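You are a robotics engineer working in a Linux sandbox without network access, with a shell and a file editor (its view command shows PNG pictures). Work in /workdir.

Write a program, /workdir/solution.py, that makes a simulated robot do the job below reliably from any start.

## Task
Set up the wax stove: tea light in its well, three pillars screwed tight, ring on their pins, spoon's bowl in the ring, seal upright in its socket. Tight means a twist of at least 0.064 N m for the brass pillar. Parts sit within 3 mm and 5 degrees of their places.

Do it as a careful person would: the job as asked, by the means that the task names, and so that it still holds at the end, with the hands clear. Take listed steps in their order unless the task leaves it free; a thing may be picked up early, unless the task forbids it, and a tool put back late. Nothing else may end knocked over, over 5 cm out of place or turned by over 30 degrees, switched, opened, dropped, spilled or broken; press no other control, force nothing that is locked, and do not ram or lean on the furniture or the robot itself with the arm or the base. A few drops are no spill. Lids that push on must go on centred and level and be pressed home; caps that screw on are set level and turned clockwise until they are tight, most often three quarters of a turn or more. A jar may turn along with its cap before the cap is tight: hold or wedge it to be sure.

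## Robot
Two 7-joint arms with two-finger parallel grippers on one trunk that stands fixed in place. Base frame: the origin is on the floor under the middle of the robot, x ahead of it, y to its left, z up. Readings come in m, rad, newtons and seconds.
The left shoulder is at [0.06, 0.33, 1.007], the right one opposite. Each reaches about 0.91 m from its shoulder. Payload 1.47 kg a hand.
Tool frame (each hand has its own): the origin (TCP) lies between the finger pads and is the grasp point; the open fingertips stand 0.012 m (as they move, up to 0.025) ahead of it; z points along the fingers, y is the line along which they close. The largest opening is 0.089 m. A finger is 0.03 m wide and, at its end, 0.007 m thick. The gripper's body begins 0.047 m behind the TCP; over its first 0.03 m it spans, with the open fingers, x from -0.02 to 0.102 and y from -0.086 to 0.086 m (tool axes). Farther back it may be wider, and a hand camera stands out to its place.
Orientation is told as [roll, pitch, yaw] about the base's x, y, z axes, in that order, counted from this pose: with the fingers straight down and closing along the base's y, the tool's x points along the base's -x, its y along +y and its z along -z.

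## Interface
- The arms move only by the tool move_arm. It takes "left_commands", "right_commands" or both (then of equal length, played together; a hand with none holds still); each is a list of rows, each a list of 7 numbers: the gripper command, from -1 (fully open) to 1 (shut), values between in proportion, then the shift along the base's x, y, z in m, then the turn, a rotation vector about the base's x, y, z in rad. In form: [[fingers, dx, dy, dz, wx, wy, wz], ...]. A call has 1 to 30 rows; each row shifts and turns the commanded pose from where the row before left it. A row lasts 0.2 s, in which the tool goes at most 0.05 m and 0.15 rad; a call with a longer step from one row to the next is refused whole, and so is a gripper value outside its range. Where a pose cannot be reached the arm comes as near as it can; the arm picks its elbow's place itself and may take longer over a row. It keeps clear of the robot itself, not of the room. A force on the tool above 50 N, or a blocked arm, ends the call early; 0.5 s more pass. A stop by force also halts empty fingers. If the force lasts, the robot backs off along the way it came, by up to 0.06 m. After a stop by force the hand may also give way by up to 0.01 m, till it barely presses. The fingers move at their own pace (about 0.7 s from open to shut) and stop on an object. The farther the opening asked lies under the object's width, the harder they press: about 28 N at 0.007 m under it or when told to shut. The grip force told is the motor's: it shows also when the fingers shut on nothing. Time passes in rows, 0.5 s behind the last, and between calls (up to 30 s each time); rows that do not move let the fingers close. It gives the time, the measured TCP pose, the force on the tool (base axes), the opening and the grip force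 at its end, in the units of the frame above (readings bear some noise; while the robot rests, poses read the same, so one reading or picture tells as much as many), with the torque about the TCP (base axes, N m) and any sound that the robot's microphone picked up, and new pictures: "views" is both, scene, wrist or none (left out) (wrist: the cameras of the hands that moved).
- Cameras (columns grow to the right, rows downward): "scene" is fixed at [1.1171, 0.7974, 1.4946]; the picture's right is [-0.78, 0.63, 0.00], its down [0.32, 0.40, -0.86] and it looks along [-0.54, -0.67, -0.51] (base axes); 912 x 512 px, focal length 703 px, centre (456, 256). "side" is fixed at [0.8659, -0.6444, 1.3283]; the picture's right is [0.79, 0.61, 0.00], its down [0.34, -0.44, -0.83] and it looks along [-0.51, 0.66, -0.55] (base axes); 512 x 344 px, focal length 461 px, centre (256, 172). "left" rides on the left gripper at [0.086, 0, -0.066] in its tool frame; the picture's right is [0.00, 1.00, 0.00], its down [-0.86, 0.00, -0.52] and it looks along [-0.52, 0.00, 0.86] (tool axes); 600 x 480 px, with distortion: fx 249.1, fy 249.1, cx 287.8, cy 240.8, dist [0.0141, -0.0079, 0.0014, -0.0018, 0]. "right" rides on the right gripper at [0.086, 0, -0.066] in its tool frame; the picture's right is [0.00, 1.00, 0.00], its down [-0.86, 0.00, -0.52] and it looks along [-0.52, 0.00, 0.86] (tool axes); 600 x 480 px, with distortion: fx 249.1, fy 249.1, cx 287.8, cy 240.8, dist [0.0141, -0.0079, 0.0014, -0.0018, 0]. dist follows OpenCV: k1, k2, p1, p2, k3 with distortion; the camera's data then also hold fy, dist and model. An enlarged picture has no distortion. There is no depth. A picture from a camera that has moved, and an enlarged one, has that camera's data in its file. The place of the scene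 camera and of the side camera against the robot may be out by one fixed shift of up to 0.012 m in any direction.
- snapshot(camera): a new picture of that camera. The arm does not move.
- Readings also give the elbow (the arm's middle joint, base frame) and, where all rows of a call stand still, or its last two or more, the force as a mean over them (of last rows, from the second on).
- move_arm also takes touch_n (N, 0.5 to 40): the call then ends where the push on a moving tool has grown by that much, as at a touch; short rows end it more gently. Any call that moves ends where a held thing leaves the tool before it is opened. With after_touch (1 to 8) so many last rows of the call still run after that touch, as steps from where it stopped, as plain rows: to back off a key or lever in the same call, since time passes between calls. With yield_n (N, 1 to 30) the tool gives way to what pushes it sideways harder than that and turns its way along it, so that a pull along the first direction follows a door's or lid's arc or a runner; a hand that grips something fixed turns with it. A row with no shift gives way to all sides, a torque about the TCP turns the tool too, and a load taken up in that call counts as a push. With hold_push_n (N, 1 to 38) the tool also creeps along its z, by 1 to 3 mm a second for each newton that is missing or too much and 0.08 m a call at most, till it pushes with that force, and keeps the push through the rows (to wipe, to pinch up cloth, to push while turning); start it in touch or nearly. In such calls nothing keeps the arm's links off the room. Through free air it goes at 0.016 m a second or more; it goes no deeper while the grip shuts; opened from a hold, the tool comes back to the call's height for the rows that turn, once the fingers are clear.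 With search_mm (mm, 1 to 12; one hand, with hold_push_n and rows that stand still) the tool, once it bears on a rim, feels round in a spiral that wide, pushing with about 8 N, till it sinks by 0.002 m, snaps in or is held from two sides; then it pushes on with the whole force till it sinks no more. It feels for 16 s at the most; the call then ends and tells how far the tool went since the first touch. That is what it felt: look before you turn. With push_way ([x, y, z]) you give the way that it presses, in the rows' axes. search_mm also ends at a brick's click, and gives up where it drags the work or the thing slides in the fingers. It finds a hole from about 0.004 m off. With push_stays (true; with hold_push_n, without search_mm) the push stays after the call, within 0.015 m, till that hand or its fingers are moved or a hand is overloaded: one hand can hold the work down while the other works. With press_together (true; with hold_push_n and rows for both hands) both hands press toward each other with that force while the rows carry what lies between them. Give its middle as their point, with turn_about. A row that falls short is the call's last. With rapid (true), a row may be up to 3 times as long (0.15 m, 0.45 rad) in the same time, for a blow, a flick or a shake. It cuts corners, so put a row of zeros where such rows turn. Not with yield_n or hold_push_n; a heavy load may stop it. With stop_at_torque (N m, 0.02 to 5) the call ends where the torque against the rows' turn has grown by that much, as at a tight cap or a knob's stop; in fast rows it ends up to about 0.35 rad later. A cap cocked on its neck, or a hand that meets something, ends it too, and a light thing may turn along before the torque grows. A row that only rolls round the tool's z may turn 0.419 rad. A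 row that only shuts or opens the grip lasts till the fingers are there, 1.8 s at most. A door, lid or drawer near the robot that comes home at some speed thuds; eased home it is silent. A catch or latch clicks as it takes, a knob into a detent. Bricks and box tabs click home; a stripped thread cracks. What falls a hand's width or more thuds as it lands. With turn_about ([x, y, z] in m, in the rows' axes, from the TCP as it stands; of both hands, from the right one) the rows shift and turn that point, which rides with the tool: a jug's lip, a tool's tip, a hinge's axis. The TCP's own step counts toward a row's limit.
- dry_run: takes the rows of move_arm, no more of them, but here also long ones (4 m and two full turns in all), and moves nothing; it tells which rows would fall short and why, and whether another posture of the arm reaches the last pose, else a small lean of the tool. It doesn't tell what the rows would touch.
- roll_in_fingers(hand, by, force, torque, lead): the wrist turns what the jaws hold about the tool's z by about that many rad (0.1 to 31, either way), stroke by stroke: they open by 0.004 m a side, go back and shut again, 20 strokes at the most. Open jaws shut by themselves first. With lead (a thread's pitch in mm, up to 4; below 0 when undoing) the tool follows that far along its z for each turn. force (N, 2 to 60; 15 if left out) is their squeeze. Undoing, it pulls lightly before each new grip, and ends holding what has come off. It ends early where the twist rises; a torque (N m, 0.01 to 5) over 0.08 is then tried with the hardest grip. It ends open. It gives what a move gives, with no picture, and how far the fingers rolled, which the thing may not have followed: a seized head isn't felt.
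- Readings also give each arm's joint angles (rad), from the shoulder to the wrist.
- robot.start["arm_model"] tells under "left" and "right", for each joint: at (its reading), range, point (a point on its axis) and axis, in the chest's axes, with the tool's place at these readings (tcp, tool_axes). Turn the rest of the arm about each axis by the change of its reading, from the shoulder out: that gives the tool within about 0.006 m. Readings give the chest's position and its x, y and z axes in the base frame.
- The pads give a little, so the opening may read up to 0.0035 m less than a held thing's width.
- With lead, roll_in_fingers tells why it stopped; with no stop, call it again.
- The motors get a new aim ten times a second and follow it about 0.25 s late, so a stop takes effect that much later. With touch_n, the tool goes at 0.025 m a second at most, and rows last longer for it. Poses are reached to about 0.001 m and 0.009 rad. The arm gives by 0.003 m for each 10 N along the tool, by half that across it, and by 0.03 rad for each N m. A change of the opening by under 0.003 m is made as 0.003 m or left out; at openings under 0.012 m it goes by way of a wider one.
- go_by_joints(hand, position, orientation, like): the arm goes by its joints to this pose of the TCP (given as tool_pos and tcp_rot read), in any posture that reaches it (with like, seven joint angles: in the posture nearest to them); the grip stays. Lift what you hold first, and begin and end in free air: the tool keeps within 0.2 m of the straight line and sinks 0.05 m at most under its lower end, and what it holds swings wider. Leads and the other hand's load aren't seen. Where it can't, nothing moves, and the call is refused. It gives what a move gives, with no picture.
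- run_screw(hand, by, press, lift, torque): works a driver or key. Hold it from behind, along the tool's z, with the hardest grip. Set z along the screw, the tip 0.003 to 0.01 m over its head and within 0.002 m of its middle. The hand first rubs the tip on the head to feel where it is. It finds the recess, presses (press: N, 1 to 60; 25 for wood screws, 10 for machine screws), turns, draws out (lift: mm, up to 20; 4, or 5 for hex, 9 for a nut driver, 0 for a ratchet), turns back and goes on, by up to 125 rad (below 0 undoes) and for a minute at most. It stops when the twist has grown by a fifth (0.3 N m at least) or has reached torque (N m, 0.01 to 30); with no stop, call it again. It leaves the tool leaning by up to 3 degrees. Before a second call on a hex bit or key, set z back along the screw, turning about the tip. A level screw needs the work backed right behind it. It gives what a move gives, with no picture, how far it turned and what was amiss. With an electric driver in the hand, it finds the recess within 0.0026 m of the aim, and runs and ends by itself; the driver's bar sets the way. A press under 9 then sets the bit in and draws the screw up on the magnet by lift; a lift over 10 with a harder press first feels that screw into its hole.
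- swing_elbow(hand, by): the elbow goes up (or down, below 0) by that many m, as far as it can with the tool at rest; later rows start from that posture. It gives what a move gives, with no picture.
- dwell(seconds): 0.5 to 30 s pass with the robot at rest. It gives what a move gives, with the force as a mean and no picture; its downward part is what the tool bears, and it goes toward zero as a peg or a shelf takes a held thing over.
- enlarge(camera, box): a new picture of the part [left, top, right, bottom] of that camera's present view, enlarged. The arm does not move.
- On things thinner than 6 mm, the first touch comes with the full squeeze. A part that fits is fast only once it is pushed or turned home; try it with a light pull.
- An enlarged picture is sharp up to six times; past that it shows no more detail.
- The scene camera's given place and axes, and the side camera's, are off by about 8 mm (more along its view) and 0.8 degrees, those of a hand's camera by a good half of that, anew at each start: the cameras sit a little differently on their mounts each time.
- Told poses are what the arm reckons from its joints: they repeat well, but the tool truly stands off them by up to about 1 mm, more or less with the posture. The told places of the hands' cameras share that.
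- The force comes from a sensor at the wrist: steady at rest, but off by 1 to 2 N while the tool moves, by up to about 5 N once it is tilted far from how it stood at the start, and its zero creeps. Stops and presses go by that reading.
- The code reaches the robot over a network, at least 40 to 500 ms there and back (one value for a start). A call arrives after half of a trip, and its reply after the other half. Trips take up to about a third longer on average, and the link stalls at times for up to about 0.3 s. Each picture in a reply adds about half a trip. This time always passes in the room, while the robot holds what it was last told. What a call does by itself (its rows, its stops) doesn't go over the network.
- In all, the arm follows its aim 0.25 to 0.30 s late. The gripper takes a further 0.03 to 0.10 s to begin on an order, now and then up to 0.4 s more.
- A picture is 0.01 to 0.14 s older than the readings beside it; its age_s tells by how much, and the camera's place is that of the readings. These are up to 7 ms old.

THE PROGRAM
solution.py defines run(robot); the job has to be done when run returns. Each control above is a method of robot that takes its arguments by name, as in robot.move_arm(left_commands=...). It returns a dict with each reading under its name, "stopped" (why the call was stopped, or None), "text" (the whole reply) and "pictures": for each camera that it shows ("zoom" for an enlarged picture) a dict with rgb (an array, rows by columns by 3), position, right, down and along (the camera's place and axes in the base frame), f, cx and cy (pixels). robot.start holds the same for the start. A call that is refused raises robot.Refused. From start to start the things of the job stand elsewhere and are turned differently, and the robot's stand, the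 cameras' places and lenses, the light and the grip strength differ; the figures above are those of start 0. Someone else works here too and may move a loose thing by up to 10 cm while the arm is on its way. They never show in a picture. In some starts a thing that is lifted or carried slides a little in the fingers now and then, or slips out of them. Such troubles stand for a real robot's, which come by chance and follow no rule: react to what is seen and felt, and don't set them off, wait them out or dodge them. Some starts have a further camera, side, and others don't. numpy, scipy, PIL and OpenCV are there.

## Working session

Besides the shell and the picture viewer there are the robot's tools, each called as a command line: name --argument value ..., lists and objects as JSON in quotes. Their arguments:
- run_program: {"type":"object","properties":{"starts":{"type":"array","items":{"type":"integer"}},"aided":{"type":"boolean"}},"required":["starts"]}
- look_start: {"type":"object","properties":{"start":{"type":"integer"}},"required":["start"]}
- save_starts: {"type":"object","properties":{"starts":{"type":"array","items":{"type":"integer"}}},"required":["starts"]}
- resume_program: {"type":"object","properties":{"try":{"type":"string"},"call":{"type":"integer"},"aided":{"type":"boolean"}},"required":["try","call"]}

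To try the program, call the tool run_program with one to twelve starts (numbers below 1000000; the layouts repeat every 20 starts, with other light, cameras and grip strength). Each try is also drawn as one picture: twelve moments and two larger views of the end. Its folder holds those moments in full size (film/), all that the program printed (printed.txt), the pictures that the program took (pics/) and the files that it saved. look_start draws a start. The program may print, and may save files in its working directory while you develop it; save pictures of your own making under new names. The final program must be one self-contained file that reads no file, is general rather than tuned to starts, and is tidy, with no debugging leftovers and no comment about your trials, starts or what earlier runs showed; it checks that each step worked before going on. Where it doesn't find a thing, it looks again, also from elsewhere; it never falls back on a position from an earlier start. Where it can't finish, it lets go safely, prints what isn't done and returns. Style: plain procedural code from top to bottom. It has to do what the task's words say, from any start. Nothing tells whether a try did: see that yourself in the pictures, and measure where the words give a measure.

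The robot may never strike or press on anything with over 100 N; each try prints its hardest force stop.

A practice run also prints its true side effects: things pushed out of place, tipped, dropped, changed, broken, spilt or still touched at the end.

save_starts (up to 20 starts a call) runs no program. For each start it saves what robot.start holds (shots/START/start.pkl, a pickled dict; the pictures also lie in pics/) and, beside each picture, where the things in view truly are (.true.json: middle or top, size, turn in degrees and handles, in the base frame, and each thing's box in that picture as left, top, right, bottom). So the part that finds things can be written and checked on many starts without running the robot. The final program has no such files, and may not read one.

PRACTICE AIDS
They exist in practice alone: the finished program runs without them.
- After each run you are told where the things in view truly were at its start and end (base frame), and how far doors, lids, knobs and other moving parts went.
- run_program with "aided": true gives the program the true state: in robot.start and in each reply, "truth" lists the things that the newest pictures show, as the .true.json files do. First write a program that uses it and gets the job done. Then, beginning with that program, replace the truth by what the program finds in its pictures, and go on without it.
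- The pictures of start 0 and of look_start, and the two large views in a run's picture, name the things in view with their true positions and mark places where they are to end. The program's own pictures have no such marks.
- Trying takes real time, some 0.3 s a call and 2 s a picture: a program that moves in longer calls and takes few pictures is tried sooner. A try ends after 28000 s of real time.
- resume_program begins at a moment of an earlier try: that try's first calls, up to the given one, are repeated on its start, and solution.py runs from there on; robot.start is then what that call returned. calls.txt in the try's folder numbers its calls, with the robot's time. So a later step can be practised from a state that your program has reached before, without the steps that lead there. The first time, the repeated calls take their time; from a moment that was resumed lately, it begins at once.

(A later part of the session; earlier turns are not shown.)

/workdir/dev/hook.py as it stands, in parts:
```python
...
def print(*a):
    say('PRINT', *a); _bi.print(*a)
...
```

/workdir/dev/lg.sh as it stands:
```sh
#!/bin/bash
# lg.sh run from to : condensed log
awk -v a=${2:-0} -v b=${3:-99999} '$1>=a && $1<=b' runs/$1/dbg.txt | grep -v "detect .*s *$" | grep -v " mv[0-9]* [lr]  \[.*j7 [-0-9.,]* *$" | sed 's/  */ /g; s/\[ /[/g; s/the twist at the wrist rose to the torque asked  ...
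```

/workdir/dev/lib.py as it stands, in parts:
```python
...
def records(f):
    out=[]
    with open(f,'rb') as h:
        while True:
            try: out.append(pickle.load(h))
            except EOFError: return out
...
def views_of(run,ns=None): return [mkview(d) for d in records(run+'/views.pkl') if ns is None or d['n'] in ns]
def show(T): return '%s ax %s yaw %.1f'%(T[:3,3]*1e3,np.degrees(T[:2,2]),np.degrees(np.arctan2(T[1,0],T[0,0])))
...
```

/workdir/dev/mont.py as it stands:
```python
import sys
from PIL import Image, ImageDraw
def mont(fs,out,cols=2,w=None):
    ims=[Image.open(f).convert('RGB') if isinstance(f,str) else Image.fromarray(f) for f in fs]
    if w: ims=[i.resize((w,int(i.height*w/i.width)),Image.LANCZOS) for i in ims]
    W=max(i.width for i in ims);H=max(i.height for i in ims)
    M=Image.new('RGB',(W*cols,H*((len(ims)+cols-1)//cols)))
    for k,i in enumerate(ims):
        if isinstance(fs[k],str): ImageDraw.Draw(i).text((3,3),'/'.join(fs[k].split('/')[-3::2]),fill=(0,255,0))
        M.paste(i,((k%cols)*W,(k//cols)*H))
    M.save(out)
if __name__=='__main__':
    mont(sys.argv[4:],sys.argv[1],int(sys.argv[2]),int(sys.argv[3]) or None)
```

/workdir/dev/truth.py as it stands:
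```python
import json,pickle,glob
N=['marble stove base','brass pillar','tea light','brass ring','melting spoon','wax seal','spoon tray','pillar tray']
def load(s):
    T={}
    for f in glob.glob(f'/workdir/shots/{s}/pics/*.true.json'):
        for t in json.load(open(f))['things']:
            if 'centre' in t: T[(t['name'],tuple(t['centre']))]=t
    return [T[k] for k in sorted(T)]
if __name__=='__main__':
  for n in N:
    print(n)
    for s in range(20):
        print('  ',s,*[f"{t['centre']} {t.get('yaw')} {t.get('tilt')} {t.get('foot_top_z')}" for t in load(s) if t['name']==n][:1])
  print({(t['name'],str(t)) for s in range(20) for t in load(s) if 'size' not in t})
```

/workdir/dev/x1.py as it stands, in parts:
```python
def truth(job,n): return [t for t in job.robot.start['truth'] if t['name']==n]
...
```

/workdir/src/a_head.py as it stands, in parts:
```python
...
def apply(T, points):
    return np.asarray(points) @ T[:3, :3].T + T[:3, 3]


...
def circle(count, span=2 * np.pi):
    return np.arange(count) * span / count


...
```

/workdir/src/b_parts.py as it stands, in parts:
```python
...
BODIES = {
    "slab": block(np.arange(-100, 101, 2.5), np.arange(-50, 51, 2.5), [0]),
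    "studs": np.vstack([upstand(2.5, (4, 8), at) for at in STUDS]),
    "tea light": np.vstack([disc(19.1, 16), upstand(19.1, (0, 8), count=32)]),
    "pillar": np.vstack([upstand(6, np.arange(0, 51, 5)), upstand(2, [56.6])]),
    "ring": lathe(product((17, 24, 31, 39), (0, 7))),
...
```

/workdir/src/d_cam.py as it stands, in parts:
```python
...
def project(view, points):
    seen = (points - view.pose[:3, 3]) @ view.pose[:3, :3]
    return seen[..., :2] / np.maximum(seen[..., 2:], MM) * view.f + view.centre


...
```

```bash
cd /workdir && cat src/f_plan.py; cat dev/hook.py dev/res.py dev/drop.py /tmp/x.py /tmp/p.py
```

```text
# ---------------------------------------------------------------- choosing a hand and a grip

TOO_COSTLY = 40


def obstacles(job, near, leave_out=None):
    """Rows for the points of the things round a place: x, y, z and the margin to keep from them."""
    things = [(name, T, 1 if name == "tray floor" else 2) for name, T in job.fixed]
    things += [("slab", job.base, 1), ("studs", job.base, 2)]
    things += [(name, job.base @ T, 3) for name, T in job.done]
    things += [(name, T, 7) for name, poses in job.loose.items() for T in poses if T is not leave_out]
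    rows = np.vstack([with_margin(apply(T, BODIES[name]), margin) for name, T, margin in things]
                     + [with_margin(points, 2) for points in job.felt])
    return rows[norm(rows[:, :2] - near[:2], axis=1) < 0.08 + 2 * (rows[:, 2] - job.table).clip(0.01)]


def with_margin(points, margin):
    return np.c_[points, np.full(len(points), margin * MM)]


def crowding(T, opening, rows, floor):
    """A cost that grows as the hand at pose T comes near to the floor or the obstacles."""
    lowest = apply(T, hand_corners(opening))[:, 2].min()
    rows = rows[rows[:, 2] + 5 * rows[:, 3] > lowest]
    local = apply(inv(T), rows[:, :3])
    local[:, 1] = abs(local[:, 1])
    away = np.min([norm(local - local.clip(low, high), axis=1) for low, high in hand_boxes(opening)], 0)
    nearness = (rows[:, 3] / away.clip(0.1 * MM)).max(initial=0)
    return 2 * nearness ** 2 + 2 * (MM / max(lowest - floor, 0.1 * MM)) ** 2


def awkwardness(job, hand, T):
    lean, twist = lean_and_twist(job, hand, T)
    spare = FULL_STRETCH - stretch(job, hand, T)
    if spare < 0 or not 0.4 < twist < 5.9 or norm(lean) > 1.15:
        return np.inf
    return 3 * norm(lean) + 0.08 * (twist - np.pi) ** 2 + 2 * max(0, 1 - spare / 0.025) ** 2


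def grips(job, name, T):
    """All ways to take the part at pose T, each with its cost apart from the arm's."""
    others, own = obstacles(job, centre_of(name, T), T), with_margin(apply(T, BODIES[name]), 1.5)
    bottom = own[:, 2].min()
    floor = max(job.table, bottom) if bottom < job.table + 4 * MM else job.table
    for way in (HOLDS_LYING if lying(T) else HOLDS).get(name, []):
        if way.along is None:
            upright, yaws = turn(swing(Z, T[:3, 2])), circle(36)
        else:
            upright, yaws = np.eye(3), heading(T[:3, :3] @ way.along) + circle(2)
        for yaw, lean, beyond in product(yaws, way.leans, way.beyonds):
            point = np.array([-way.aside if lean > 0 else way.aside, 0, fingertip(way.width) - beyond])
            pose = frame(apply(T, way.point), upright @ turn(yaw * Z) @ turn(lean * Y) @ DOWN) @ frame(-point)
            held = inv(pose) @ T
            cost, opening = min((crowding(pose, opening, others, floor) + crowding(pose, opening, own, 0), opening)
                                for opening in np.minimum(way.width + np.array([14, 9, 5]) * MM, OPEN))
            cost += crowding(pose, way.width, others, floor) + way.cost + 2 * (1 - beyond / way.beyonds[0])
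            if name == "spoon" and held[0, 3] < 0:
                cost += 3  # the fingers would hide the bowl from the camera
            if cost < TOO_COSTLY:
                yield SimpleNamespace(name=name, held=held, point=point, width=way.width,
                                      opening=opening, cost=cost, source=T)


def turns_of(name):
    """The turns about its upright axis in which a part may sit in its place."""
    if name == "spoon":
        return np.linspace(0.9, 2 * np.pi - 0.9, 27)  # the handle leaves the socket free
    return circle(3 if name == "ring" else 36)


def best_seat(job, hand, grip, places):
    """The cheapest of the places, in the base's frame, for a part in this grip; and its cost."""
    rows, options = obstacles(job, apply(job.base, places[0][:3, 3]), grip.source), []
    for place, angle in product(places, turns_of(grip.name)):
        seat = place @ spin(angle)
        pose = job.base @ seat @ inv(grip.held)
        cost = awkwardness(job, hand, pose) + (1 + np.cos(angle) if grip.name == "spoon" else 0)
        options.append((cost, seat, pose))
    best = np.inf, None
    for cost, seat, pose in sorted(options, key=lambda option: option[0]):
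        if cost < best[0]:
            cost += max(crowding(pose, opening, rows, job.table)
                        for opening in (grip.width, let_go_opening(grip)))
            best = min(best, (cost, seat), key=lambda option: option[0])
    return best


def let_go_opening(grip):
    return min(grip.width + 10 * MM, OPEN)


def within_reach(job, hand, grip, seat):
    """Asks the robot whether the arm can make the whole way."""
    take, put = grip.source @ inv(grip.held), job.base @ seat @ inv(grip.held)
    points = np.vstack([hand_corners(grip.width), apply(grip.held, BODIES[grip.name])])
    over_take, over_put = overhead(job, hand, take, points), overhead(job, hand, put, points)
    poses, twist = [tool(job, hand)], twist_now(job, hand)
    for goal in (over_take, take, over_take, over_put, put):
        poses += path(job, hand, poses[-1], goal, (twist, np.pi), 0.3, 1.0)[1:]
        twist = np.pi
    try:
        reply = call(job, "dry_run", **{hand + "_commands": rows_along(job, hand, poses)})
    except job.robot.Refused:
        return False
    return "fall short" not in reply["text"]


def best_plans(job, hand, choices, places):
    """The few cheapest ways for one hand to bring a part to a place: cost, hand, grip and seat."""
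    options = [(grip.cost + awkwardness(job, hand, grip.source @ inv(grip.held)) + (hand in job.parked), grip)
               for grip in choices]
    plans = []
    for cost, grip in sorted(options, key=lambda option: option[0]):
        if cost > TOO_COSTLY or len(plans) >= 8 and cost + 1.5 > min(p[0] for p in plans):
            break
        seat_cost, seat = best_seat(job, hand, grip, places)
        if cost + seat_cost < TOO_COSTLY:
            plans.append((cost + seat_cost, hand, grip, seat))
    return sorted(plans, key=lambda p: p[0])[:8]


def plan(job, name, poses, places):
    """The hand, grip and seat by which one of the parts at these poses is best brought to a place."""
    choices = [grip for T in poses for grip in grips(job, name, T)]
    plans = [p for hand in SIDE for p in best_plans(job, hand, choices, places)]
    for _, hand, grip, seat in sorted(plans, key=lambda p: p[0]):
        take_turn(job, hand)
        if within_reach(job, hand, grip, seat):
            return hand, grip, seat
    return None




def way_out(job, name, T):
    """The short level shift that frees a part best from what stands round it."""
    body, rows = apply(T, BODIES[name]), obstacles(job, centre_of(name, T), T)
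    around = KDTree(rows[rows[:, 2] > body[:, 2].min() + 3 * MM, :2])

    def room(shift):
        gaps = [around.query((body + share * shift)[:, :2])[0].min() for share in (0.25, 0.5, 0.75, 1)]
        return np.minimum(gaps, 0.015).sum() - 0.1 * norm(T[:3, 3] + shift - job.base[:3, 3])

    return max((polar(0.02, a) for a in circle(24)), key=room)


def press_on(job, name, T):
    """The hand and pose in which shut fingers best bear on the top of a part."""
    body, rows = apply(T, BODIES[name]), obstacles(job, centre_of(name, T), T)
    top = middle_of(name, T)
    top[2] = body[norm((body - top)[:, :2], axis=1) < 0.02, 2].max()
    asides = {"spoon": [0], "ring": [0.024]}.get(name, [0, 0.011])
    poses = [frame(top, turn(yaw * Z) @ DOWN) @ frame([aside, 0, -fingertip(0)])
             for aside, yaw in product(asides, circle(24))]
    cost, hand, pose = min(((crowding(P, 0, rows, job.table) + awkwardness(job, h, P), h, P)
                            for h, P in product(SIDE, poses)), key=lambda option: option[0])
    return (hand, pose) if cost < TOO_COSTLY else None


# ---- DEV HOOKS
import pickle as _pk, time as _time, os as _os, builtins as _bi
np.set_printoptions(suppress=True, linewidth=200, precision=2)
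_J = []
def say(*a):
    with open('dbg.txt', 'a') as f:
        _bi.print('%6.1f' % _J[0].now['t'] if _J else '', *a, file=f)
def print(*a):
    say('PRINT', *a); _bi.print(*a)
def show(T):
    return '%s ax %s yaw %.1f' % (np.round(T[:3, 3] * 1e3, 1), np.round(np.degrees(np.arcsin(T[:2, 2].clip(-1, 1))), 1), np.degrees(np.arctan2(T[1, 0], T[0, 0])))
_call, _look, _fit, _plan, _bring, _detect, _cal, _ml, _mb, _new = call, look, fit, plan, bring, detect, calibrate, measure_load, measure_base, new_job
_n = [0]; _last = [None]; _quiet = [0]
_TN = {'base': 'marble stove base', 'tea light': 'tea light', 'pillar': 'brass pillar', 'ring': 'brass ring', 'spoon': 'melting spoon', 'seal': 'wax seal'}
_MID = {k: np.array(v) for k, v in {'base': [0, 0, -7], 'tea light': [0, 0, 8], 'pillar': [0, 0, 28.5], 'ring': [0, 0, 3.5], 'spoon': [42.5, 0, -1.8], 'seal': [0, 0, 42]}.items()}
def _true(r, name, T):
    L = r.get('truth') or []
    L = [t for t in (L['things'] if isinstance(L, dict) else L) if t['name'] == _TN.get(name) and 'centre' in t]
    return min(L, key=lambda t: norm(apply(T, _MID[name] * MM) - t['centre'])) if L else None
def _err(name, T):
    t = _true(_last[0], name, T)
    return 'ERR %s t%s' % (((apply(T, _MID[name] * MM) - t['centre']) * 1e3).round(1), t.get('tilt')) if t else ''
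def call(job, control, **k):
    if not _J: _J.append(job)
    _n[0] += 1
    r = _call(job, control, **k); _last[0] = r
    if 'truth' in r:
        for h in SIDE:
            g = job.load[h]
            if g and h + '_tool_pos' in r and control != 'enlarge':
                t = _true(r, g.name, (tool(job, h) @ g.held))
                if t:
                    c = apply(inv(tool(job, h)), t['centre']) * 1e3
                    if getattr(g, '_c', None) is None or norm(c - g._c) > 1.8:
                        say('      TRUE in hand', g.name, c.round(1), 'est', (apply(g.held, _MID[g.name] * MM) * 1e3).round(1), 'tilt', t.get('tilt'), 'z', t['centre'][2], 'call', _n[0]); g._c = c
    if control == 'dry_run':
        if 'fall short' in r['text']: say('#%d' % _n[0], 'dry', r['text'][:200].replace('\n', ' '))
    elif control not in ('enlarge', 'dwell'):
        h = k.get('hand') or ('left' if 'left_commands' in k else 'right')
        opt = ' '.join('%s=%s' % (a, b) for a, b in k.items() if not a.endswith('_commands') and a not in ('hand', 'push_way'))
        extra = [l for l in r['text'].split('\n') if not l.startswith(('left_', 'right_', 'chest', 't:', 'stopped', 'left joints', 'right joints'))]
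        say('#%d' % _n[0], control if control != 'move_arm' else 'mv%d' % len(k[h + '_commands']), h[0], opt, np.array(r[h + '_tool_pos']) * 1e3, 'F', r[h + '_contact_force'], 'gap %.1f' % (1e3 * r[h + '_finger_gap']), 'j7 ' + ','.join('%.1f' % r[h + '_joint angles'][i] for i in (0, 2, 4, 6)), (r['stopped'] or '').replace('the force on the tool changed by as much as was asked; the commanded pose now lies on the row', 'TOUCH').replace('stopped in ', '')[:110].split("'s line")[0], *extra)
    return r
def look(job, hand, point, radius):
    v = _look(job, hand, point, radius); v.n = _n[0]
    d = {k: x for k, x in vars(v).items() if k != 'maps'}; d['gap'] = gap(job, hand); d['hand'] = hand; d['truth'] = _last[0].get('truth')
    d['file'] = sorted(f for f in _os.listdir('pics') if f.endswith('.png'))[-1] if _os.path.isdir('pics') else None
    d['jpg'] = cv2.imencode('.jpg', _last[0]['pictures']['zoom']['rgb'], [1, 98, cv2.IMWRITE_JPEG_SAMPLING_FACTOR, cv2.IMWRITE_JPEG_SAMPLING_FACTOR_444])[1]
    with open('views.pkl', 'ab') as f: _pk.dump(d, f)
    return v
def fit(views, shape, T, spread, reaches, basis=None, hidden=(), **k):
    out, q = _fit(views, shape, T, spread, reaches, basis, hidden, **k)
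    name = ([k for k in SHAPES if SHAPES[k][0] is shape[0]] + ['?'])[0]
    if not _quiet[0]:
      with open('fits.pkl', 'ab') as f: _pk.dump(dict(views=[getattr(v, 'n', -1) for v in views], name=name, T0=T, T=out, q=q, spread=spread, reaches=reaches, basis=basis, hidden=[h.astype('f4') for h in hidden], kind=_quiet[0]), f)
    if not _quiet[0]: say('   fit', name, [getattr(v, 'n', -1) for v in views], show(out), 'q %.2f' % q, 'moved', np.round((out[:3, 3] - T[:3, 3]) * 1e3, 1), _err(name, out))
    elif _quiet[0] == 'detect': _qs.append(q)
    return out, q
_qs = []
def detect(job, views, name, spot, radius):
    _quiet[0] = 'detect'; del _qs[:]; t = _time.process_time()
    out = _detect(job, views, name, spot, radius); _quiet[0] = 0
    say('   detect', name, [v.n for v in views], '%.1fs' % (_time.process_time() - t), ' | '.join('r%.2f ' % r + show(T) + ' ' + _err(name, T) for r, T in out))
    return out
def calibrate(job, hand):
    _quiet[0] = 'detect'; del _qs[:]
    ok = _cal(job, hand); _quiet[0] = 0
    say('CAL', hand, ok, np.array(_qs[1::2]), show(job.mount[hand]), 'base', show(job.base), 'table %.4f' % job.table); return ok
def plan(job, name, poses, places):
    t = _time.process_time(); out = _plan(job, name, poses, places)
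    if out:
        h, g, seat = out; a, b = g.source @ inv(g.held), job.base @ seat @ inv(g.held)
        say('PLAN', name, h, '%.1fs cost %.1f open %.0f' % (_time.process_time() - t, g.cost, g.opening * 1e3), 'held', show(g.held), 'seat', show(seat), *['lean %.2f tw %.2f st %.3f' % (norm(lean_and_twist(job, h, P)[0]), lean_and_twist(job, h, P)[1], stretch(job, h, P)) for P in (a, b)])
    return out
def measure_load(job, hand):
    b = job.load[hand].held; _quiet[0] = 'detect'; del _qs[:]; s = _ml(job, hand); _quiet[0] = 0
    say('   load [%d]' % _n[0], show(job.load[hand].held), 'moved', ((job.load[hand].held - b)[:3, 3] * 1e3).round(1), 'q %.2f max %.2f n %d' % (_qs[0], np.nan_to_num(_qs).max(), len(_qs)), 'SLID' if s else '', _err(job.load[hand].name, tool(job, hand) @ job.load[hand].held)); return s
def bring(job, name, places):
    say('BRING', name, 'after call', _n[0])
    with open('states.pkl', 'ab') as f: _pk.dump((_n[0], {k: v for k, v in vars(job).items() if k not in ('robot', 'now', 'lens')}, {h: {k: v for k, v in job.lens[h].items()} for h in SIDE} if not _os.path.getsize('states.pkl') else None), f)
    return _bring(job, name, places)
def new_job(robot):
    L = []
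    _RUN, _CALL = _RES[int(_os.getcwd().split('start')[-1].split('_')[0].split('/')[0])]
    with open('/workdir/runs/%s/states.pkl' % _RUN, 'rb') as f:
        while True:
            try: L.append(_pk.load(f))
            except EOFError: break
    st = [s for s in L if s[0] == _CALL][0]
    job = SimpleNamespace(robot=robot, now=robot.start, lens=L[0][2], **st[1]); _n[0] = _CALL
    job.settled = False; job.checked = True; _J.append(job); settle(job)
    return job
def get_bearings(job): pass

# ---- DEV: injected drops
_rng = [None]; _dropped = {}; _armed = [None]
_call1, _carry = call, carry_over
def carry_over(job, hand, seat):
    if _rng[0] is None: _rng[0] = np.random.default_rng(int(abs(job.base[0, 3] * 1e7)) % 100000)
    name = job.load[hand].name; key = (name, len(job.done))
    if key not in _dropped:
        _dropped[key] = 1
        if _rng[0].random() < _P.get(name, 0): _armed[0] = _rng[0].random()
    try: return _carry(job, hand, seat)
    finally: _armed[0] = None
def call(job, control, **k):
    h = 'left' if 'left_commands' in k else 'right'
    if _armed[0] is not None and control == 'move_arm' and job.load[h]:
        rows = k[h + '_commands']; up = abs(rows[0][3]) > 2 * np.hypot(*rows[0][1:3])
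        u = _armed[0] / 0.2 if up else (_armed[0] - 0.2) / 0.8
        if u < 1:
            _armed[0] = None; i = int(max(u, 0) * len(rows)); g = job.load[h]
            op = float(np.clip(1 - 2 * (g.width + 0.006) / OPEN, -1, 1))
            rows = [list(r) for r in rows[:i + 3]]
            for r in rows[i:]: r[0] = op
            say('DROP', g.name, 'up' if up else 'travel', '%.2f' % u)
            k[h + '_commands'] = rows; _call1(job, control, **k)
            r = _call1(job, control, **{h + '_commands': [[1.0, 0, 0, 0, 0, 0, 0]]})
            return r
    return _call1(job, control, **k)
_find1 = find
def find(job, name):
    out = _find1(job, name)
    say('FOUND', name, [(t['centre'], t.get('tilt')) for t in (_last[0].get('truth') or []) if t['name'] == _TN[name] and 'centre' in t])
    return out
_RES={103:('016_start103',281),102:('016_start102',317),100:('016_start100',447),101:('016_start101',520),105:('016_start105',424),107:('016_start107',669),104:('016_start104',357)}
_P = {'tea light': .7, 'pillar': .4, 'ring': .8, 'spoon': .9, 'seal': 1}
```

```bash
cd /workdir && cat src/g_steps.py; cat dev/lib.py
```

```text
# ---------------------------------------------------------------- the steps

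ENTRY = {"tea light": WELL_DEPTH, "pillar": STUD_HEIGHT, "ring": 6.1 * MM, "spoon": 13.1 * MM,
         "seal": SOCKET_DEPTH}
THREAD = 2.3 * MM
RESTS = [frame(np.array(at) * MM) for at in ((15, 28, 0), (15, -28, 0), (82, 30, 0), (82, -30, 0))]
FINE = (3, 2, 1, 0.6, 0.5)


def look_again(job, hand, name, T, views):
    """Checks that a loose part is still at pose T, and gives its pose from all views of it."""
    view = look(job, hand, centre_of(name, T), SIGHT[name])
    found, matched = fit_loose(job, [view], name, T, FINE)
    if matched < 0.45 or norm(centre_of(name, found) - centre_of(name, T)) > 5 * MM:
        raise Setback(f"the {name} is not where it was seen")
    views.append(view)
    return fit_loose(job, views, name, T, FINE)[0]


def pick_up(job, hand, grip, views):
    name, pose = grip.name, grip.source @ inv(grip.held)
    travel(job, hand, pose)
    set_fingers(job, hand, grip.opening)
    T = look_again(job, hand, name, grip.source, views)
    pose[:3, 3] = apply(T @ inv(grip.held), grip.point) - pose[:3, :3] @ grip.point
    if move(job, hand, pose, 0.01, touch_n=3):
        settle(job)
        pose, short = raised(tool(job, hand), 1.5 * MM), tool(job, hand)[2, 3] - pose[2, 3]
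        if short > MM:
            tips = hand_boxes(grip.opening)[0].T / MM
            tips = block(np.linspace(*tips[0], 7), np.r_[tips[1], -tips[1]], tips[2, 1:])
            job.felt.append(apply(tool(job, hand), tips))
            raise Setback(f"the fingers met something beside the {name}")
        move(job, hand, pose)
    trim(job, hand, pose, grip.point, 0.6 * MM)
    T = look_again(job, hand, name, T, views)
    set_fingers(job, hand, 0)
    settle(job)
    if not -4 * MM < gap(job, hand) - grip.width < 2.5 * MM:
        set_fingers(job, hand, grip.opening)
        raise Setback(f"the fingers did not close on the {name} alone")
    job.loose[name] = [U for U in job.loose[name] if U is not grip.source]
    held = inv(tool(job, hand)) @ T
    grip.held = grip.taken = frame(-apply(held @ inv(grip.held), grip.point) * Y) @ held
    grip.source, job.load[hand] = T, grip
    move(job, hand, raised(tool(job, hand), 15 * MM), 0.005)


def drag_clear(job, name, T, views):
    """Draws a part that is hemmed in a little aside, with shut fingers on its top."""
    chosen = press_on(job, name, T)
    if chosen:
        hand, pose = chosen
        take_turn(job, hand)
        travel(job, hand, pose)
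        look_again(job, hand, name, T, views)
        set_fingers(job, hand, 0)
        if not move(job, hand, raised(pose, 8 * MM), 0.01, touch_n=3):
            if move(job, hand, raised(pose, -8 * MM), 0.002, touch_n=3):
                move(job, hand, frame(way_out(job, name, T)) @ tool(job, hand), 0.003, hold_push_n=4)


def fit_load(view, grip):
    """The pose of a held part: about as it was taken, or else as little slid as the view allows."""
    across = view.wrist[:3, 1]
    level = unit(np.cross(Z, across))
    basis = frame(apply(view.wrist, grip.point), np.c_[level, across, np.cross(level, across)])
    spread = [0.0004, 0.0005, 0.004, 0.15 if grip.name == "spoon" else 0.01,
              0.02 if grip.name == "tea light" else 0.2, 0.01]
    before, best = inv(basis) @ view.wrist @ grip.taken, (0.3, view.wrist @ grip.held)
    for angle, shift in product((0, -0.15, 0.15, -0.3, 0.3, -0.5, 0.5), (0, 3, 6, 9, 12, 15, 18, -3, -6)):
        if best[0] < 0.9 - abs(angle):
            guess = basis @ nudge(np.r_[shift * MM * Z, angle * Y]) @ before
            T, matched = fit([view], SHAPES[grip.name], guess, spread, FINE, basis)
            slide = inv(basis) @ T @ inv(before)
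            rating = matched - norm(rotvec(slide[:3, :3])) - 5 * norm(slide[:3, 3])
            if matched > 0.55 and rating > best[0]:
                best = rating, T
    return best[1]


def measure_load(job, hand):
    """Finds how the part sits in the fingers now; tells whether it has slid."""
    grip = job.load[hand]
    settle(job)
    view = look(job, hand, centre_of(grip.name, tool(job, hand) @ grip.held), 1.2 * SIGHT[grip.name])
    grip.held = inv(view.wrist) @ fit_load(view, grip)
    slid = norm(apply(grip.held - grip.taken, BODIES[grip.name]), axis=1).max() > 3 * MM
    if slid:
        grip.taken = grip.held
    return slid


def measure_base(job, hand, views):
    """Finds the base anew in the views; false if they show that it is not where it was."""
    load = job.load[hand]
    hidden = on_the_stove(job) + (solids(load.name, views[0].wrist @ load.held) if load else [])
    spread = [0.003, 0.003, 0.0007, 0.002, 0.002, 0.02]
    T, matched = fit(views, SHAPES["base"], job.base, spread, (5,) + FINE, hidden=hidden, least=25)
    if matched < 0.45:
        return False
    job.base = T
    return True


def carry_over(job, hand, seat):
    """Brings the load over its seat, and checks there that it and the base are as they were."""
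    grip = job.load[hand]
    for _ in range(4):
        take_turn(job, hand)
        travel(job, hand, job.base @ seat @ inv(grip.held))
        slid = measure_load(job, hand)
        there = measure_base(job, hand, [look(job, hand, job.base[:3, 3], 0.11)])
        if there and not slid:
            return seat
        if not there:
            find_base(job, OTHER[hand])
        cost, seat = best_seat(job, hand, grip, [seat @ spin(-heading(seat[:3, 0]))])
        if cost > 2 * TOO_COSTLY:
            break
    raise Setback(f"the {grip.name} could not be brought over its place")


def lower_into(job, hand, seat, entry, rest):
    """Lowers the load into a seat that is entry deep; tells whether it bears there, rest high."""
    grip = job.load[hand]
    slack = max(0.5 * (entry - rest), 2 * MM)

    def aim(height):
        return job.base @ frame(height * Z) @ seat @ inv(grip.held)

    def is_down(lowest):
        settle(job)
        x, y, z = (inv(job.base @ seat) @ tool(job, hand) @ grip.held)[:3, 3]
        return lowest < z - rest < slack and np.hypot(x, y) < 7 * MM

    for attempt in range(3):
        if move(job, hand, aim(entry + 8 * MM), 0.01, touch_n=3):
            move(job, hand, raised(tool(job, hand), 8 * MM))
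        measure_load(job, hand)
        if not measure_base(job, hand, [look(job, hand, apply(job.base, seat[:3, 3] / 2), 0.085)]):
            return False
        move(job, hand, aim(entry + 4 * MM), 0.01, touch_n=3)
        trim(job, hand, aim(entry + 4 * MM), grip.held[:3, 3], 0.5 * MM)
        if move(job, hand, raised(tool(job, hand), rest - entry - 9 * MM), 0.002, touch_n=3):
            if is_down(-6 * MM):
                return True
            if entry and grip.name != "spoon":
                play(job, hand, [[job.grip[hand], 0, 0, 0, 0, 0, 0]] * 3, hold_push_n=5,
                     search_mm=3 + attempt, push_way=(-job.base[:3, 2]).tolist())
        measure_load(job, hand)  # a part may give way in the fingers before its seat is felt
        if is_down(-3 * MM):
            return True
        move(job, hand, raised(tool(job, hand), entry - rest))
    return False


def let_go(job, hand):
    grip, job.load[hand] = job.load[hand], None
    job.loose[grip.name].insert(0, tool(job, hand) @ grip.held)
    set_fingers(job, hand, let_go_opening(grip))


def put_back(job, hand):
    """Sets the load down where it was taken from."""
    grip = job.load[hand]
    take_turn(job, hand)
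    pose = grip.source @ inv(grip.held)
    travel(job, hand, pose)
    move(job, hand, raised(pose, -5 * MM), 0.005, touch_n=3)
    let_go(job, hand)


def screw_pose(job, hand, seat):
    foot = job.base @ seat
    return posed(job, hand, apply(foot, (SCREW_HOLD + THREAD) * Z), np.pi, swing(Z, foot[:3, 2]))


def reach_for_screwing(job, seat):
    """Brings a hand's open fingers round the pillar that stands on a stud; gives that hand."""
    cost, hand = min((awkwardness(job, h, screw_pose(job, h, seat)) + (h in job.parked), h) for h in SIDE)
    if cost == np.inf:
        raise Unfinished("neither arm reaches a pillar's stud from above")
    take_turn(job, hand)
    travel(job, hand, screw_pose(job, hand, seat))
    set_fingers(job, hand, 0.026)
    if not measure_base(job, hand, [look(job, hand, apply(job.base, seat[:3, 3]), 0.08)]):
        find_base(job, hand)
        raise Setback("the base is not where it was seen")
    if move(job, hand, screw_pose(job, hand, seat), 0.01, touch_n=3):
        raise Setback("the fingers met something beside the pillar")
    trim(job, hand, screw_pose(job, hand, seat), np.zeros(3), 0.6 * MM)
    return hand


def screw_tight(job, hand):
    """Turns the pillar between the fingers clockwise, till it stands a twist well over the one asked."""
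    for _ in range(2):
        reply = call(job, "roll_in_fingers", hand=hand, by=22, force=15, torque=0.085, lead=0.8)
        tight = "twist" in (reply["stopped"] or "")
        if tight:
            call(job, "roll_in_fingers", hand=hand, by=0.5, force=15, torque=0.1)
            break
    set_fingers(job, hand, 0.026)
    if not tight:
        raise Setback("the pillar did not come tight")


def sits_in(T, seat, within):
    off = inv(seat) @ T
    return max(norm(off[:2, 3]), abs(off[2, 3])) < within and angle_between(off[:3, 2], Z) < np.radians(4)


def misplaced(job, views):
    """Those of the parts put on the stove that the views show not to sit in their places."""
    for name, seat in job.done:
        newest = seat is job.done[-1][1]
        if name == "pillar" and not newest:
            continue  # it is screwed fast
        T, matched = fit(views, SHAPES[name], job.base @ seat, [0.003] * 3 + [0.05] * 2 + [0.2],
                         FINE, hidden=on_the_stove(job, but=seat), least=25)
        if matched < 0.35 or newest and not (matched > 0 and sits_in(T, job.base @ seat, 2 * MM)):
            yield name, seat


def inspect(job):
    """Looks at the stove from several sides. What does not sit in its place counts as loose again."""
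    hand, wrong = min(SIDE, key=lambda h: h in job.parked), job.done
    for twists in ((1.2, 2.9), (2.2, 4.2), (0.6, 3.6)):
        views = two_views(job, hand, apply(job.base, 0.02 * Z), 0.1, twists)
        if not measure_base(job, hand, views):
            find_base(job, hand)
            continue
        wrong = [(name, seat) for name, seat in misplaced(job, views) if any(seat is T for _, T in wrong)]
        if not wrong:
            job.checked = True
            return
    for name, seat in wrong:
        job.loose[name].insert(0, job.base @ seat)
    job.done = [(name, seat) for name, seat in job.done if not any(seat is T for _, T in wrong)]
    job.checked = True
    raise Setback("not seen in place: " + ", ".join(name for name, _ in wrong))


def carry_to(job, name, views, poses, places):
    """Takes one of the parts at these poses and lowers it into a place; gives the hand and the seat."""
    chosen = plan(job, name, poses, places)
    direct = chosen is not None
    if not direct and name in ("pillar", "seal"):
        chosen = plan(job, name, poses, RESTS)
    if chosen is None or job.setbacks % 3 == 2 and chosen[1].cost > 10:
        job.felt.clear()
        if not standing(name, poses[0]):
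            drag_clear(job, name, poses[0], views)
        raise Setback(f"no good way was found to take the {name} as it lay")
    hand, grip, seat = chosen
    pick_up(job, hand, grip, views)
    entry, rest = (ENTRY[name], THREAD if name == "pillar" else 0) if direct else (0, 0)
    for _ in range(2):
        seat = carry_over(job, hand, seat)
        if lower_into(job, hand, seat, entry, rest):
            if direct:
                return hand, seat
            let_go(job, hand)
            raise Setback(f"the {name} was stood up on the way, to be taken anew")
    raise Setback(f"the {name} did not go down into its place")


def bring(job, name, places):
    """One go at taking a loose part to one of the places on the base, and making it fast."""
    views, poses = find(job, name)
    within = (4.5 if name == "pillar" else 2) * MM
    there = [(T, P) for T, P in product(poses, places) if sits_in(T, job.base @ P, within)]
    if there:
        T, seat = there[0]
        hand, seat = nearer_hand(T[:3, 3]), seat @ spin(heading((inv(job.base) @ T)[:3, 0]))
        job.loose[name].sort(key=lambda U: U is not T)
    else:
        hand, seat = carry_to(job, name, views, poses, places)
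        let_go(job, hand)
    if name == "pillar":
        now, wanted = tool(job, hand), screw_pose(job, hand, seat)
        if norm(now[:3, 3] - wanted[:3, 3]) > 2.5 * MM or angle_between(now[:3, 2], wanted[:3, 2]) > 0.035:
            hand = reach_for_screwing(job, seat)
        screw_tight(job, hand)
    job.loose[name].pop(0)
    job.done.append((name, seat))
    job.checked = False


def free_hands(job):
    """Sets down what the hands hold, and lifts them clear."""
    for hand in sorted(SIDE, key=lambda h: h in job.parked):
        try:
            if job.load[hand]:
                put_back(job, hand)
            rise(job, hand)
        except Setback as setback:
            print("Setback:", setback)


STEPS = [("tea light", [frame(WELL - WELL_DEPTH * Z)]),
         ("pillar", [frame(at) for at in STUDS]),
         ("ring", [frame(WELL + PILLAR_HEIGHT * Z)]),
         ("spoon", [frame(WELL + (PILLAR_HEIGHT + RING_HEIGHT) * Z)]),
         ("seal", [frame(SOCKET - SOCKET_DEPTH * Z)])]


def steps_left(job):
    """The parts that are not all in their places, in order, each with its free places."""
    free = [(name, [P for P in places if all(norm(T[:3, 3] - P[:3, 3]) > MM for _, T in job.done)])
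            for name, places in STEPS]
    return [(name, places) for name, places in free if places]


def assemble(job):
    """Does the steps in their order, checks the stove after each, and begins one again after a setback."""
    most_done = 0
    while job.setbacks < 10:
        try:
            free_hands(job)
            if not job.checked:
                inspect(job)
            if not steps_left(job):
                return
            if len(job.done) > most_done:
                most_done, job.setbacks = len(job.done), 0
            bring(job, *steps_left(job)[0])
        except Setback as setback:
            print("Setback:", setback)
            job.setbacks += 1
    raise Unfinished("one step failed too often")


def new_job(robot):
    """What is known as the work goes on."""
    start = robot.start
    chest = np.array(start["chest position"])
    return SimpleNamespace(
        robot=robot, now=start, settled=False, lens=start["pictures"], parked=set(), setbacks=0,
        shoulder={h: chest + start["arm_model"][h]["point"][0] for h in SIDE},
        grip={h: -1.0 for h in SIDE}, load={h: None for h in SIDE}, mount={h: np.eye(4) for h in SIDE},
        table=0.76,  # a first guess at its height, till the base has been measured
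        base=None, fixed=[], felt=[], loose={name: [] for name, _ in STEPS}, done=[], checked=True)


def run(robot):
    job = new_job(robot)
    try:
        get_bearings(job)
        assemble(job)
        for hand in sorted(SIDE, key=lambda h: h in job.parked):
            park(job, hand)
        print("The wax stove is set up.")
    except (Unfinished, Setback, robot.Refused) as trouble:
        print(f"Stopped: {trouble}. Not done:", ", ".join(name for name, _ in steps_left(job)))
        free_hands(job)


import sys,pickle,glob,os
sys.path.insert(0,'/workdir/dev')
for _f in sorted(glob.glob('/workdir/src/[a-y]_*.py')): exec(compile(open(_f).read(),_f,'exec'))
from truth import load as truth
from mont import mont
np.set_printoptions(suppress=True,linewidth=200,precision=2)
def records(f):
    out=[]
    with open(f,'rb') as h:
        while True:
            try: out.append(pickle.load(h))
            except EOFError: return out
def mkview(d):
    v=SimpleNamespace(**d); v.rgb=cv2.imdecode(d['jpg'],1); v.maps=channels(v.rgb); blank_fingers(v,v.gap); return v
def views_of(run,ns=None): return [mkview(d) for d in records(run+'/views.pkl') if ns is None or d['n'] in ns]
def show(T): return '%s ax %s yaw %.1f'%(T[:3,3]*1e3,np.degrees(T[:2,2]),np.degrees(np.arctan2(T[1,0],T[0,0])))
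def overlay(v,name,T,reach=1.5,hidden=(),size=400,channel=None,pad=1.35,shape=None):
    shape=shape or SHAPES[name]
    P=project(v,apply(T,np.vstack([p.points for p in shape]))); c=(P.min(0)+P.max(0))/2; k=size/(np.ptp(P,axis=0).max()*pad)
    src=v.rgb
    if channel:
        m=v.maps[channel]; lo,hi=np.nanpercentile(m,[.2,99.9]); src=np.dstack([(np.nan_to_num((m-lo)/(hi-lo)).clip(0,1)*255).astype(np.uint8)]*3)
    im=cv2.warpAffine(src,np.array([[k,0,size/2-k*c[0]],[0,k,size/2-k*c[1]]]),(size,size),flags=cv2.INTER_CUBIC)
    f=lambda p:tuple(np.round(((p-c)*k+size/2)*16).astype(int).tolist())
    for part,spots,normals in visible_outlines(v,shape,T,list(hidden)):
        off,found,shown=find_edges(v,part,spots,normals,reach*MM)[:3]
        px=project(v,spots); sc=v.f/np.median(apply(inv(v.pose),spots)[:,2])
        for p,n,o,fo,sh in zip(px,normals,off,found,shown):
            cv2.circle(im,f(p),18,(0,255,0) if sh else (0,0,255),-1,cv2.LINE_AA,4)
            if fo: cv2.circle(im,f(p+n*o*sc),18,(255,0,255),-1,cv2.LINE_AA,4)
    cv2.putText(im,str(v.n),(3,12),0,.45,(255,255,0)); return im
```

```bash
cd /workdir && ls runs | tail -15; grep "TRUE\|PRINT\|search_mm\|PLAN\|TOUCH" runs/017_start102/dbg.txt | cut -c1-260; ls runs/017_start102
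```

```text
015_start58
015_start61
015_start62
015_start65
015_start66
016_start100
016_start101
016_start102
016_start103
016_start104
016_start105
016_start106
016_start107
017_start102
018_start103
 812.7 PLAN spoon right 0.8s cost 7.1 open 17 held [91.9 -0.7 16.9] ax [-5.2 13.2] yaw -180.0 seat [-42.    0.   57.5] ax [0. 0.] yaw -170.1 lean 0.00 tw 5.49 st 0.391 lean 0.25 tw 3.78 st 0.501
 831.1 #337 mv10 r touch_n=3 [407.4 -19.7 793.1] F [-0.1, -0.8, 1.2] gap 16.4 j7 0.8,-0.0,0.0,2.3 row 10 (right hand): TOUCH
 832.4 PRINT Setback: the fingers met something beside the spoon
 875.0 PLAN spoon right 0.7s cost 10.7 open 17 held [61.2 -0.7  3.5] ax [-19.3  13.5] yaw 180.0 seat [-42.    0.   57.5] ax [0. 0.] yaw -170.1 lean 0.25 tw 5.43 st 0.331 lean 0.42 tw 3.77 st 0.579
 894.6 #364 mv10 r touch_n=3 [407.  -54.1 793. ] F [-0.3, -1.1, 0.5] gap 16.4 j7 0.3,0.3,0.4,1.9 row 10 (right hand): TOUCH
 895.8 PRINT Setback: the fingers met something beside the spoon
 941.0 #386 mv8 l touch_n=3 [ 405.3 -113.   798.8] F [0.2, 0.0, 0.9] gap 0.0 j7 0.3,0.7,-0.5,-0.3 row 8 (left hand): TOUCH
 943.3 PRINT Setback: no good way was found to take the spoon as it lay
 975.9 PLAN spoon right 0.5s cost 2.5 open 17 held [64.  -0.7 17.7] ax [-5.4 12.6] yaw 180.0 seat [-42.    0.   57.5] ax [0. 0.] yaw -170.1 lean 0.00 tw 5.40 st 0.371 lean 0.24 tw 3.75 st 0.521
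 995.4 #408 mv10 r touch_n=3 [404.  -46.6 793.1] F [-1.0, -0.4, 1.0] gap 17.2 j7 0.8,-0.1,0.0,2.2 row 10 (right hand): TOUCH
 996.6 PRINT Setback: the fingers met something beside the spoon
1022.3 PLAN spoon right 0.7s cost 4.6 open 21 held [103.8  -0.7  15.6] ax [-5.3 13.5] yaw 180.0 seat [-42.    0.   57.5] ax [0. 0.] yaw -170.1 lean 0.00 tw 5.47 st 0.397 lean 0.25 tw 3.79 st 0.493
1038.9 #429 mv10 r touch_n=3 [404.1  -8.  793.2] F [-1.0, -0.5, 1.0] gap 20.8 j7 0.7,0.0,-0.0,2.3 row 10 (right hand): TOUCH
1040.1 PRINT Setback: the fingers met something beside the spoon
1088.0 #451 mv8 l touch_n=3 [ 404.1 -111.7  798.5] F [0.1, -0.1, 1.4] gap 0.0 j7 0.3,0.7,-0.5,-0.3 row 8 (left hand): TOUCH
1090.3 PRINT Setback: no good way was found to take the spoon as it lay
1119.5 PLAN spoon right 0.5s cost 0.7 open 26 held [64. -0. 15.] ax [-5.4  0.7] yaw 180.0 seat [-42.    0.   57.5] ax [0. 0.] yaw -170.1 lean 0.00 tw 5.45 st 0.361 lean 0.09 tw 3.73 st 0.487
1145.0       TRUE in hand spoon [21.2  0.  20.4] est [21.4 -0.1 21. ] tilt 5 z 0.783 call 478
1169.2 #496 mv12 r touch_n=3 [361.2 107.  859.3] F [-0.5, -0.3, 0.8] gap 12.0 j7 1.1,-0.1,0.1,0.5 row 12 (right hand): TOUCH
1192.3 PLAN seal right 0.5s cost 0.1 open 38 held [ 0.   0.  77.9] ax [-0. -0.] yaw 10.3 seat [ 58.   0. -10.] ax [0. 0.] yaw 20.0 lean 0.00 tw 3.17 st 0.443 lean 0.00 tw 3.22 st 0.593
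1209.1       TRUE in hand seal [-0.8  0.7 35.9] est [-0.3 -0.1 35.3] tilt 0 z 0.817 call 523
1227.9 #535 mv10 r touch_n=3 [515.8 150.6 850. ] F [-0.9, -0.5, 0.1] gap 22.0 j7 0.8,0.0,-0.0,0.1 row 9 (right hand): TOUCH
1245.5 PRINT The wax stove is set up.
calls.txt
dbg.txt
film
film.png
fits.pkl
pics
printed.txt
solution.py
states.pkl
views.pkl
```

```bash
cd /workdir && grep -n "met something" runs/*/dbg.txt | cut -c1-200; cat dev/truth.py
```

```text
runs/009_start24/dbg.txt:308: 827.4 PRINT Setback: the fingers met something beside the pillar
runs/009_start24/dbg.txt:338: 885.7 PRINT Setback: the fingers met something beside the pillar
runs/009_start24/dbg.txt:466:1152.0 PRINT Setback: the fingers met something beside the pillar
runs/009_start24/dbg.txt:490:1192.7 PRINT Setback: the fingers met something beside the pillar
runs/009_start24/dbg.txt:491:1192.7 PRINT Stopped: the fingers met something beside the pillar. Not done: pillar, ring, spoon, seal
runs/016_start107/dbg.txt:487:1061.3 PRINT Setback: the fingers met something beside the spoon
runs/016_start107/dbg.txt:502:1088.5 PRINT Setback: the fingers met something beside the spoon
runs/017_start102/dbg.txt:16: 832.4 PRINT Setback: the fingers met something beside the spoon
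runs/017_start102/dbg.txt:37: 895.8 PRINT Setback: the fingers met something beside the spoon
runs/017_start102/dbg.txt:74: 996.6 PRINT Setback: the fingers met something beside the spoon
runs/017_start102/dbg.txt:91:1040.1 PRINT Setback: the fingers met something beside the spoon
import json,pickle,glob
N=['marble stove base','brass pillar','tea light','brass ring','melting spoon','wax seal','spoon tray','pillar tray']
def load(s):
    T={}
    for f in glob.glob(f'/workdir/shots/{s}/pics/*.true.json'):
        for t in json.load(open(f))['things']:
            if 'centre' in t: T[(t['name'],tuple(t['centre']))]=t
    return [T[k] for k in sorted(T)]
if __name__=='__main__':
  for n in N:
    print(n)
    for s in range(20):
        print('  ',s,*[f"{t['centre']} {t.get('yaw')} {t.get('tilt')} {t.get('foot_top_z')}" for t in load(s) if t['name']==n][:1])
  print({(t['name'],str(t)) for s in range(20) for t in load(s) if 'size' not in t})
```

```bash
cd /workdir && dev/lg.sh 017_start102 780 835 230; cat > /tmp/a.py <<'E'
exec(open('dev/lib.py').read())
R='runs/017_start102'
V=views_of(R)
print([v.n for v in V])
st=records(R+'/states.pkl')[0][1]
for n,T in st['fixed']: print(n,show(T))
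for t in truth(2): print(t)
ims=[v for v in V if v.n<340][-3:]
out=[]
for v in ims:
    im=v.rgb.copy()
    for n,T in st['fixed']:
        if n!='tray floor':
            for p in project(v,apply(T,BODIES[n])): 
                if abs(p).max()<3000: cv2.circle(im,tuple(p.round().astype(int).tolist()),1,(0,255,0),-1)
    out.append(im)
cv2.imwrite('/tmp/m.png',np.hstack(out)[...,::-1])
E
python3 /tmp/a.py
```

```text
 783.5 BRING spoon after call 318
 797.2 detect spoon [322, 325] 4.1s r0.62 [404.3 -111.9 772.2] [-13. 6.2] yaw 87.1 ERR [-0.1 0.2 -0.7] t15
 797.2 detect seal [322, 325] 3.3s r0.62 [561.7 -228.6 760.6] [-0. -0.] yaw -0.1 ERR [-0.3 0.4 1.6] t0
 812.7 detect spoon [328, 331] 3.6s r0.69 [404.5 -112.3 772.4] [-13. 5.8] yaw 87.3 ERR [-0. -0.2 -0.3] t15
 812.7 PLAN spoon right 0.8s cost 7.1 open 17 held [91.9 -0.7 16.9] [-5.2 13.2] yaw -180.0 seat [-42. 0. 57.5] ax [0. 0.] yaw -170.1 lean 0.00 tw 5.49 st 0.391 lean 0.25 tw 3.78 st 0.501
 825.5 fit spoon [336] [404. -112.5 773. ] [-14.1 6.2] yaw 87.2 q 0.77 moved [-0.5 -0.2 0.6] ERR [-0.5 -0.4 0.1] t15
 825.5 fit spoon [328, 331, 336] [404.1 -112.4 772.7] [-14.8 6.1] yaw 87.0 q 0.81 moved [-0.4 -0.1 0.3] ERR [-0.2 -0.4 -0.1] t15
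 831.1 #337 mv10 r touch_n=3 [407.4 -19.7 793.1] F [-0.1, -0.8, 1.2] gap 16.4 row 10: TOUCH
 832.4 PRINT Setback: the fingers met something beside the spoon
 834.2 BRING spoon after call 339
[322, 325, 328, 331, 336, 343, 346, 349, 352, 355, 358, 363, 370, 373, 376, 379, 383, 392, 395, 398, 401, 407, 414, 417, 420, 423, 428, 435, 438, 441, 444, 448, 457, 460, 463, 466, 472, 475, 482, 483, 486, 487, 503, 506, 509, 512, 517, 520, 527, 528, 531, 532, 542, 545]
tray [502.55 -86.49 759.  ] ax [-0.13  0.02] yaw -93.6
tray floor [502.55 -86.49 759.  ] ax [-0.13  0.02] yaw -93.6
fittings [502.55 -86.49 759.  ] ax [-0.13  0.02] yaw -93.6
tray [485.78 366.14 759.07] ax [-0.2  -0.11] yaw 75.7
tray floor [485.78 366.14 759.07] ax [-0.2  -0.11] yaw 75.7
{'name': 'brass pillar', 'centre': [0.506, 0.303, 0.796], 'size': [0.012, 0.012, 0.056], 'yaw': -104.0, 'tilt': 0, 'foot_top_z': [0.767, 0.824], 'box': [324, 224, 336, 247]}
{'name': 'brass pillar', 'centre': [0.52, 0.357, 0.796], 'size': [0.012, 0.012, 0.056], 'yaw': -104.0, 'tilt': 0, 'foot_top_z': [0.767, 0.824], 'box': [355, 231, 371, 255]}
{'name': 'brass pillar', 'centre': [0.533, 0.41, 0.796], 'size': [0.012, 0.012, 0.056], 'yaw': -104.0, 'tilt': 0, 'foot_top_z': [0.767, 0.824], 'box': [386, 238, 405, 262]}
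{'name': 'brass ring', 'centre': [0.533, -0.048, 0.783], 'size': [0.077, 0.077, 0.007], 'yaw': -93.0, 'tilt': 0, 'foot_top_z': [0.779, 0.786], 'box': [86, 225, 140, 268]}
{'name': 'brush cap', 'centre': [0.65, -0.207, 0.768], 'size': [0.016, 0.013, 0.045], 'yaw': 10.0, 'tilt': 91, 'foot_top_z': [0.758, 0.778], 'box': [44, 289, 70, 298]}
{'name': 'marble stove base', 'centre': [0.46, 0.138, 0.774], 'size': [0.2, 0.1, 0.03], 'yaw': 12.0, 'tilt': 0, 'foot_top_z': [0.759, 0.789], 'box': [161, 125, 270, 263]}
{'name': 'melting spoon', 'centre': [0.425, -0.079, 0.783], 'size': [0.127, 0.042, 0.022], 'yaw': 85.0, 'tilt': 5, 'foot_top_z': [0.766, 0.8], 'box': [11, 167, 112, 197]}
{'name': 'mixing saucer', 'centre': [0.675, -0.34, 0.768], 'size': [0.116, 0.116, 0.017], 'yaw': -90.0, 'tilt': 0, 'foot_top_z': [0.759, 0.777], 'box': [-40, 284, 28, 327]}
{'name': 'pillar tray', 'centre': [0.486, 0.365, 0.767], 'size': [0.18, 0.16, 0.016], 'yaw': -104.0, 'tilt': 0, 'foot_top_z': [0.759, 0.775], 'box': [300, 152, 447, 269]}
{'name': 'spoon tray', 'centre': [0.502, -0.087, 0.772], 'size': [0.18, 0.16, 0.026], 'yaw': -93.0, 'tilt': 0, 'foot_top_z': [0.759, 0.785], 'box': [2, 174, 157, 271]}
{'name': 'tea light', 'centre': [0.447, 0.309, 0.775], 'size': [0.038, 0.038, 0.016], 'yaw': 156.0, 'tilt': 0, 'foot_top_z': [0.767, 0.783], 'box': [322, 181, 349, 209]}
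{'name': 'water brush', 'centre': [0.712, 0.022, 0.769], 'size': [0.012, 0.016, 0.155], 'yaw': -89.0, 'tilt': 90, 'foot_top_z': [0.762, 0.775], 'box': [189, 313, 221, 320]}
{'name': 'wax seal', 'centre': [0.562, -0.229, 0.801], 'size': [0.025, 0.025, 0.084], 'yaw': 176.0, 'tilt': 0, 'foot_top_z': [0.759, 0.843], 'box': [-28, 249, 33, 288]}
```

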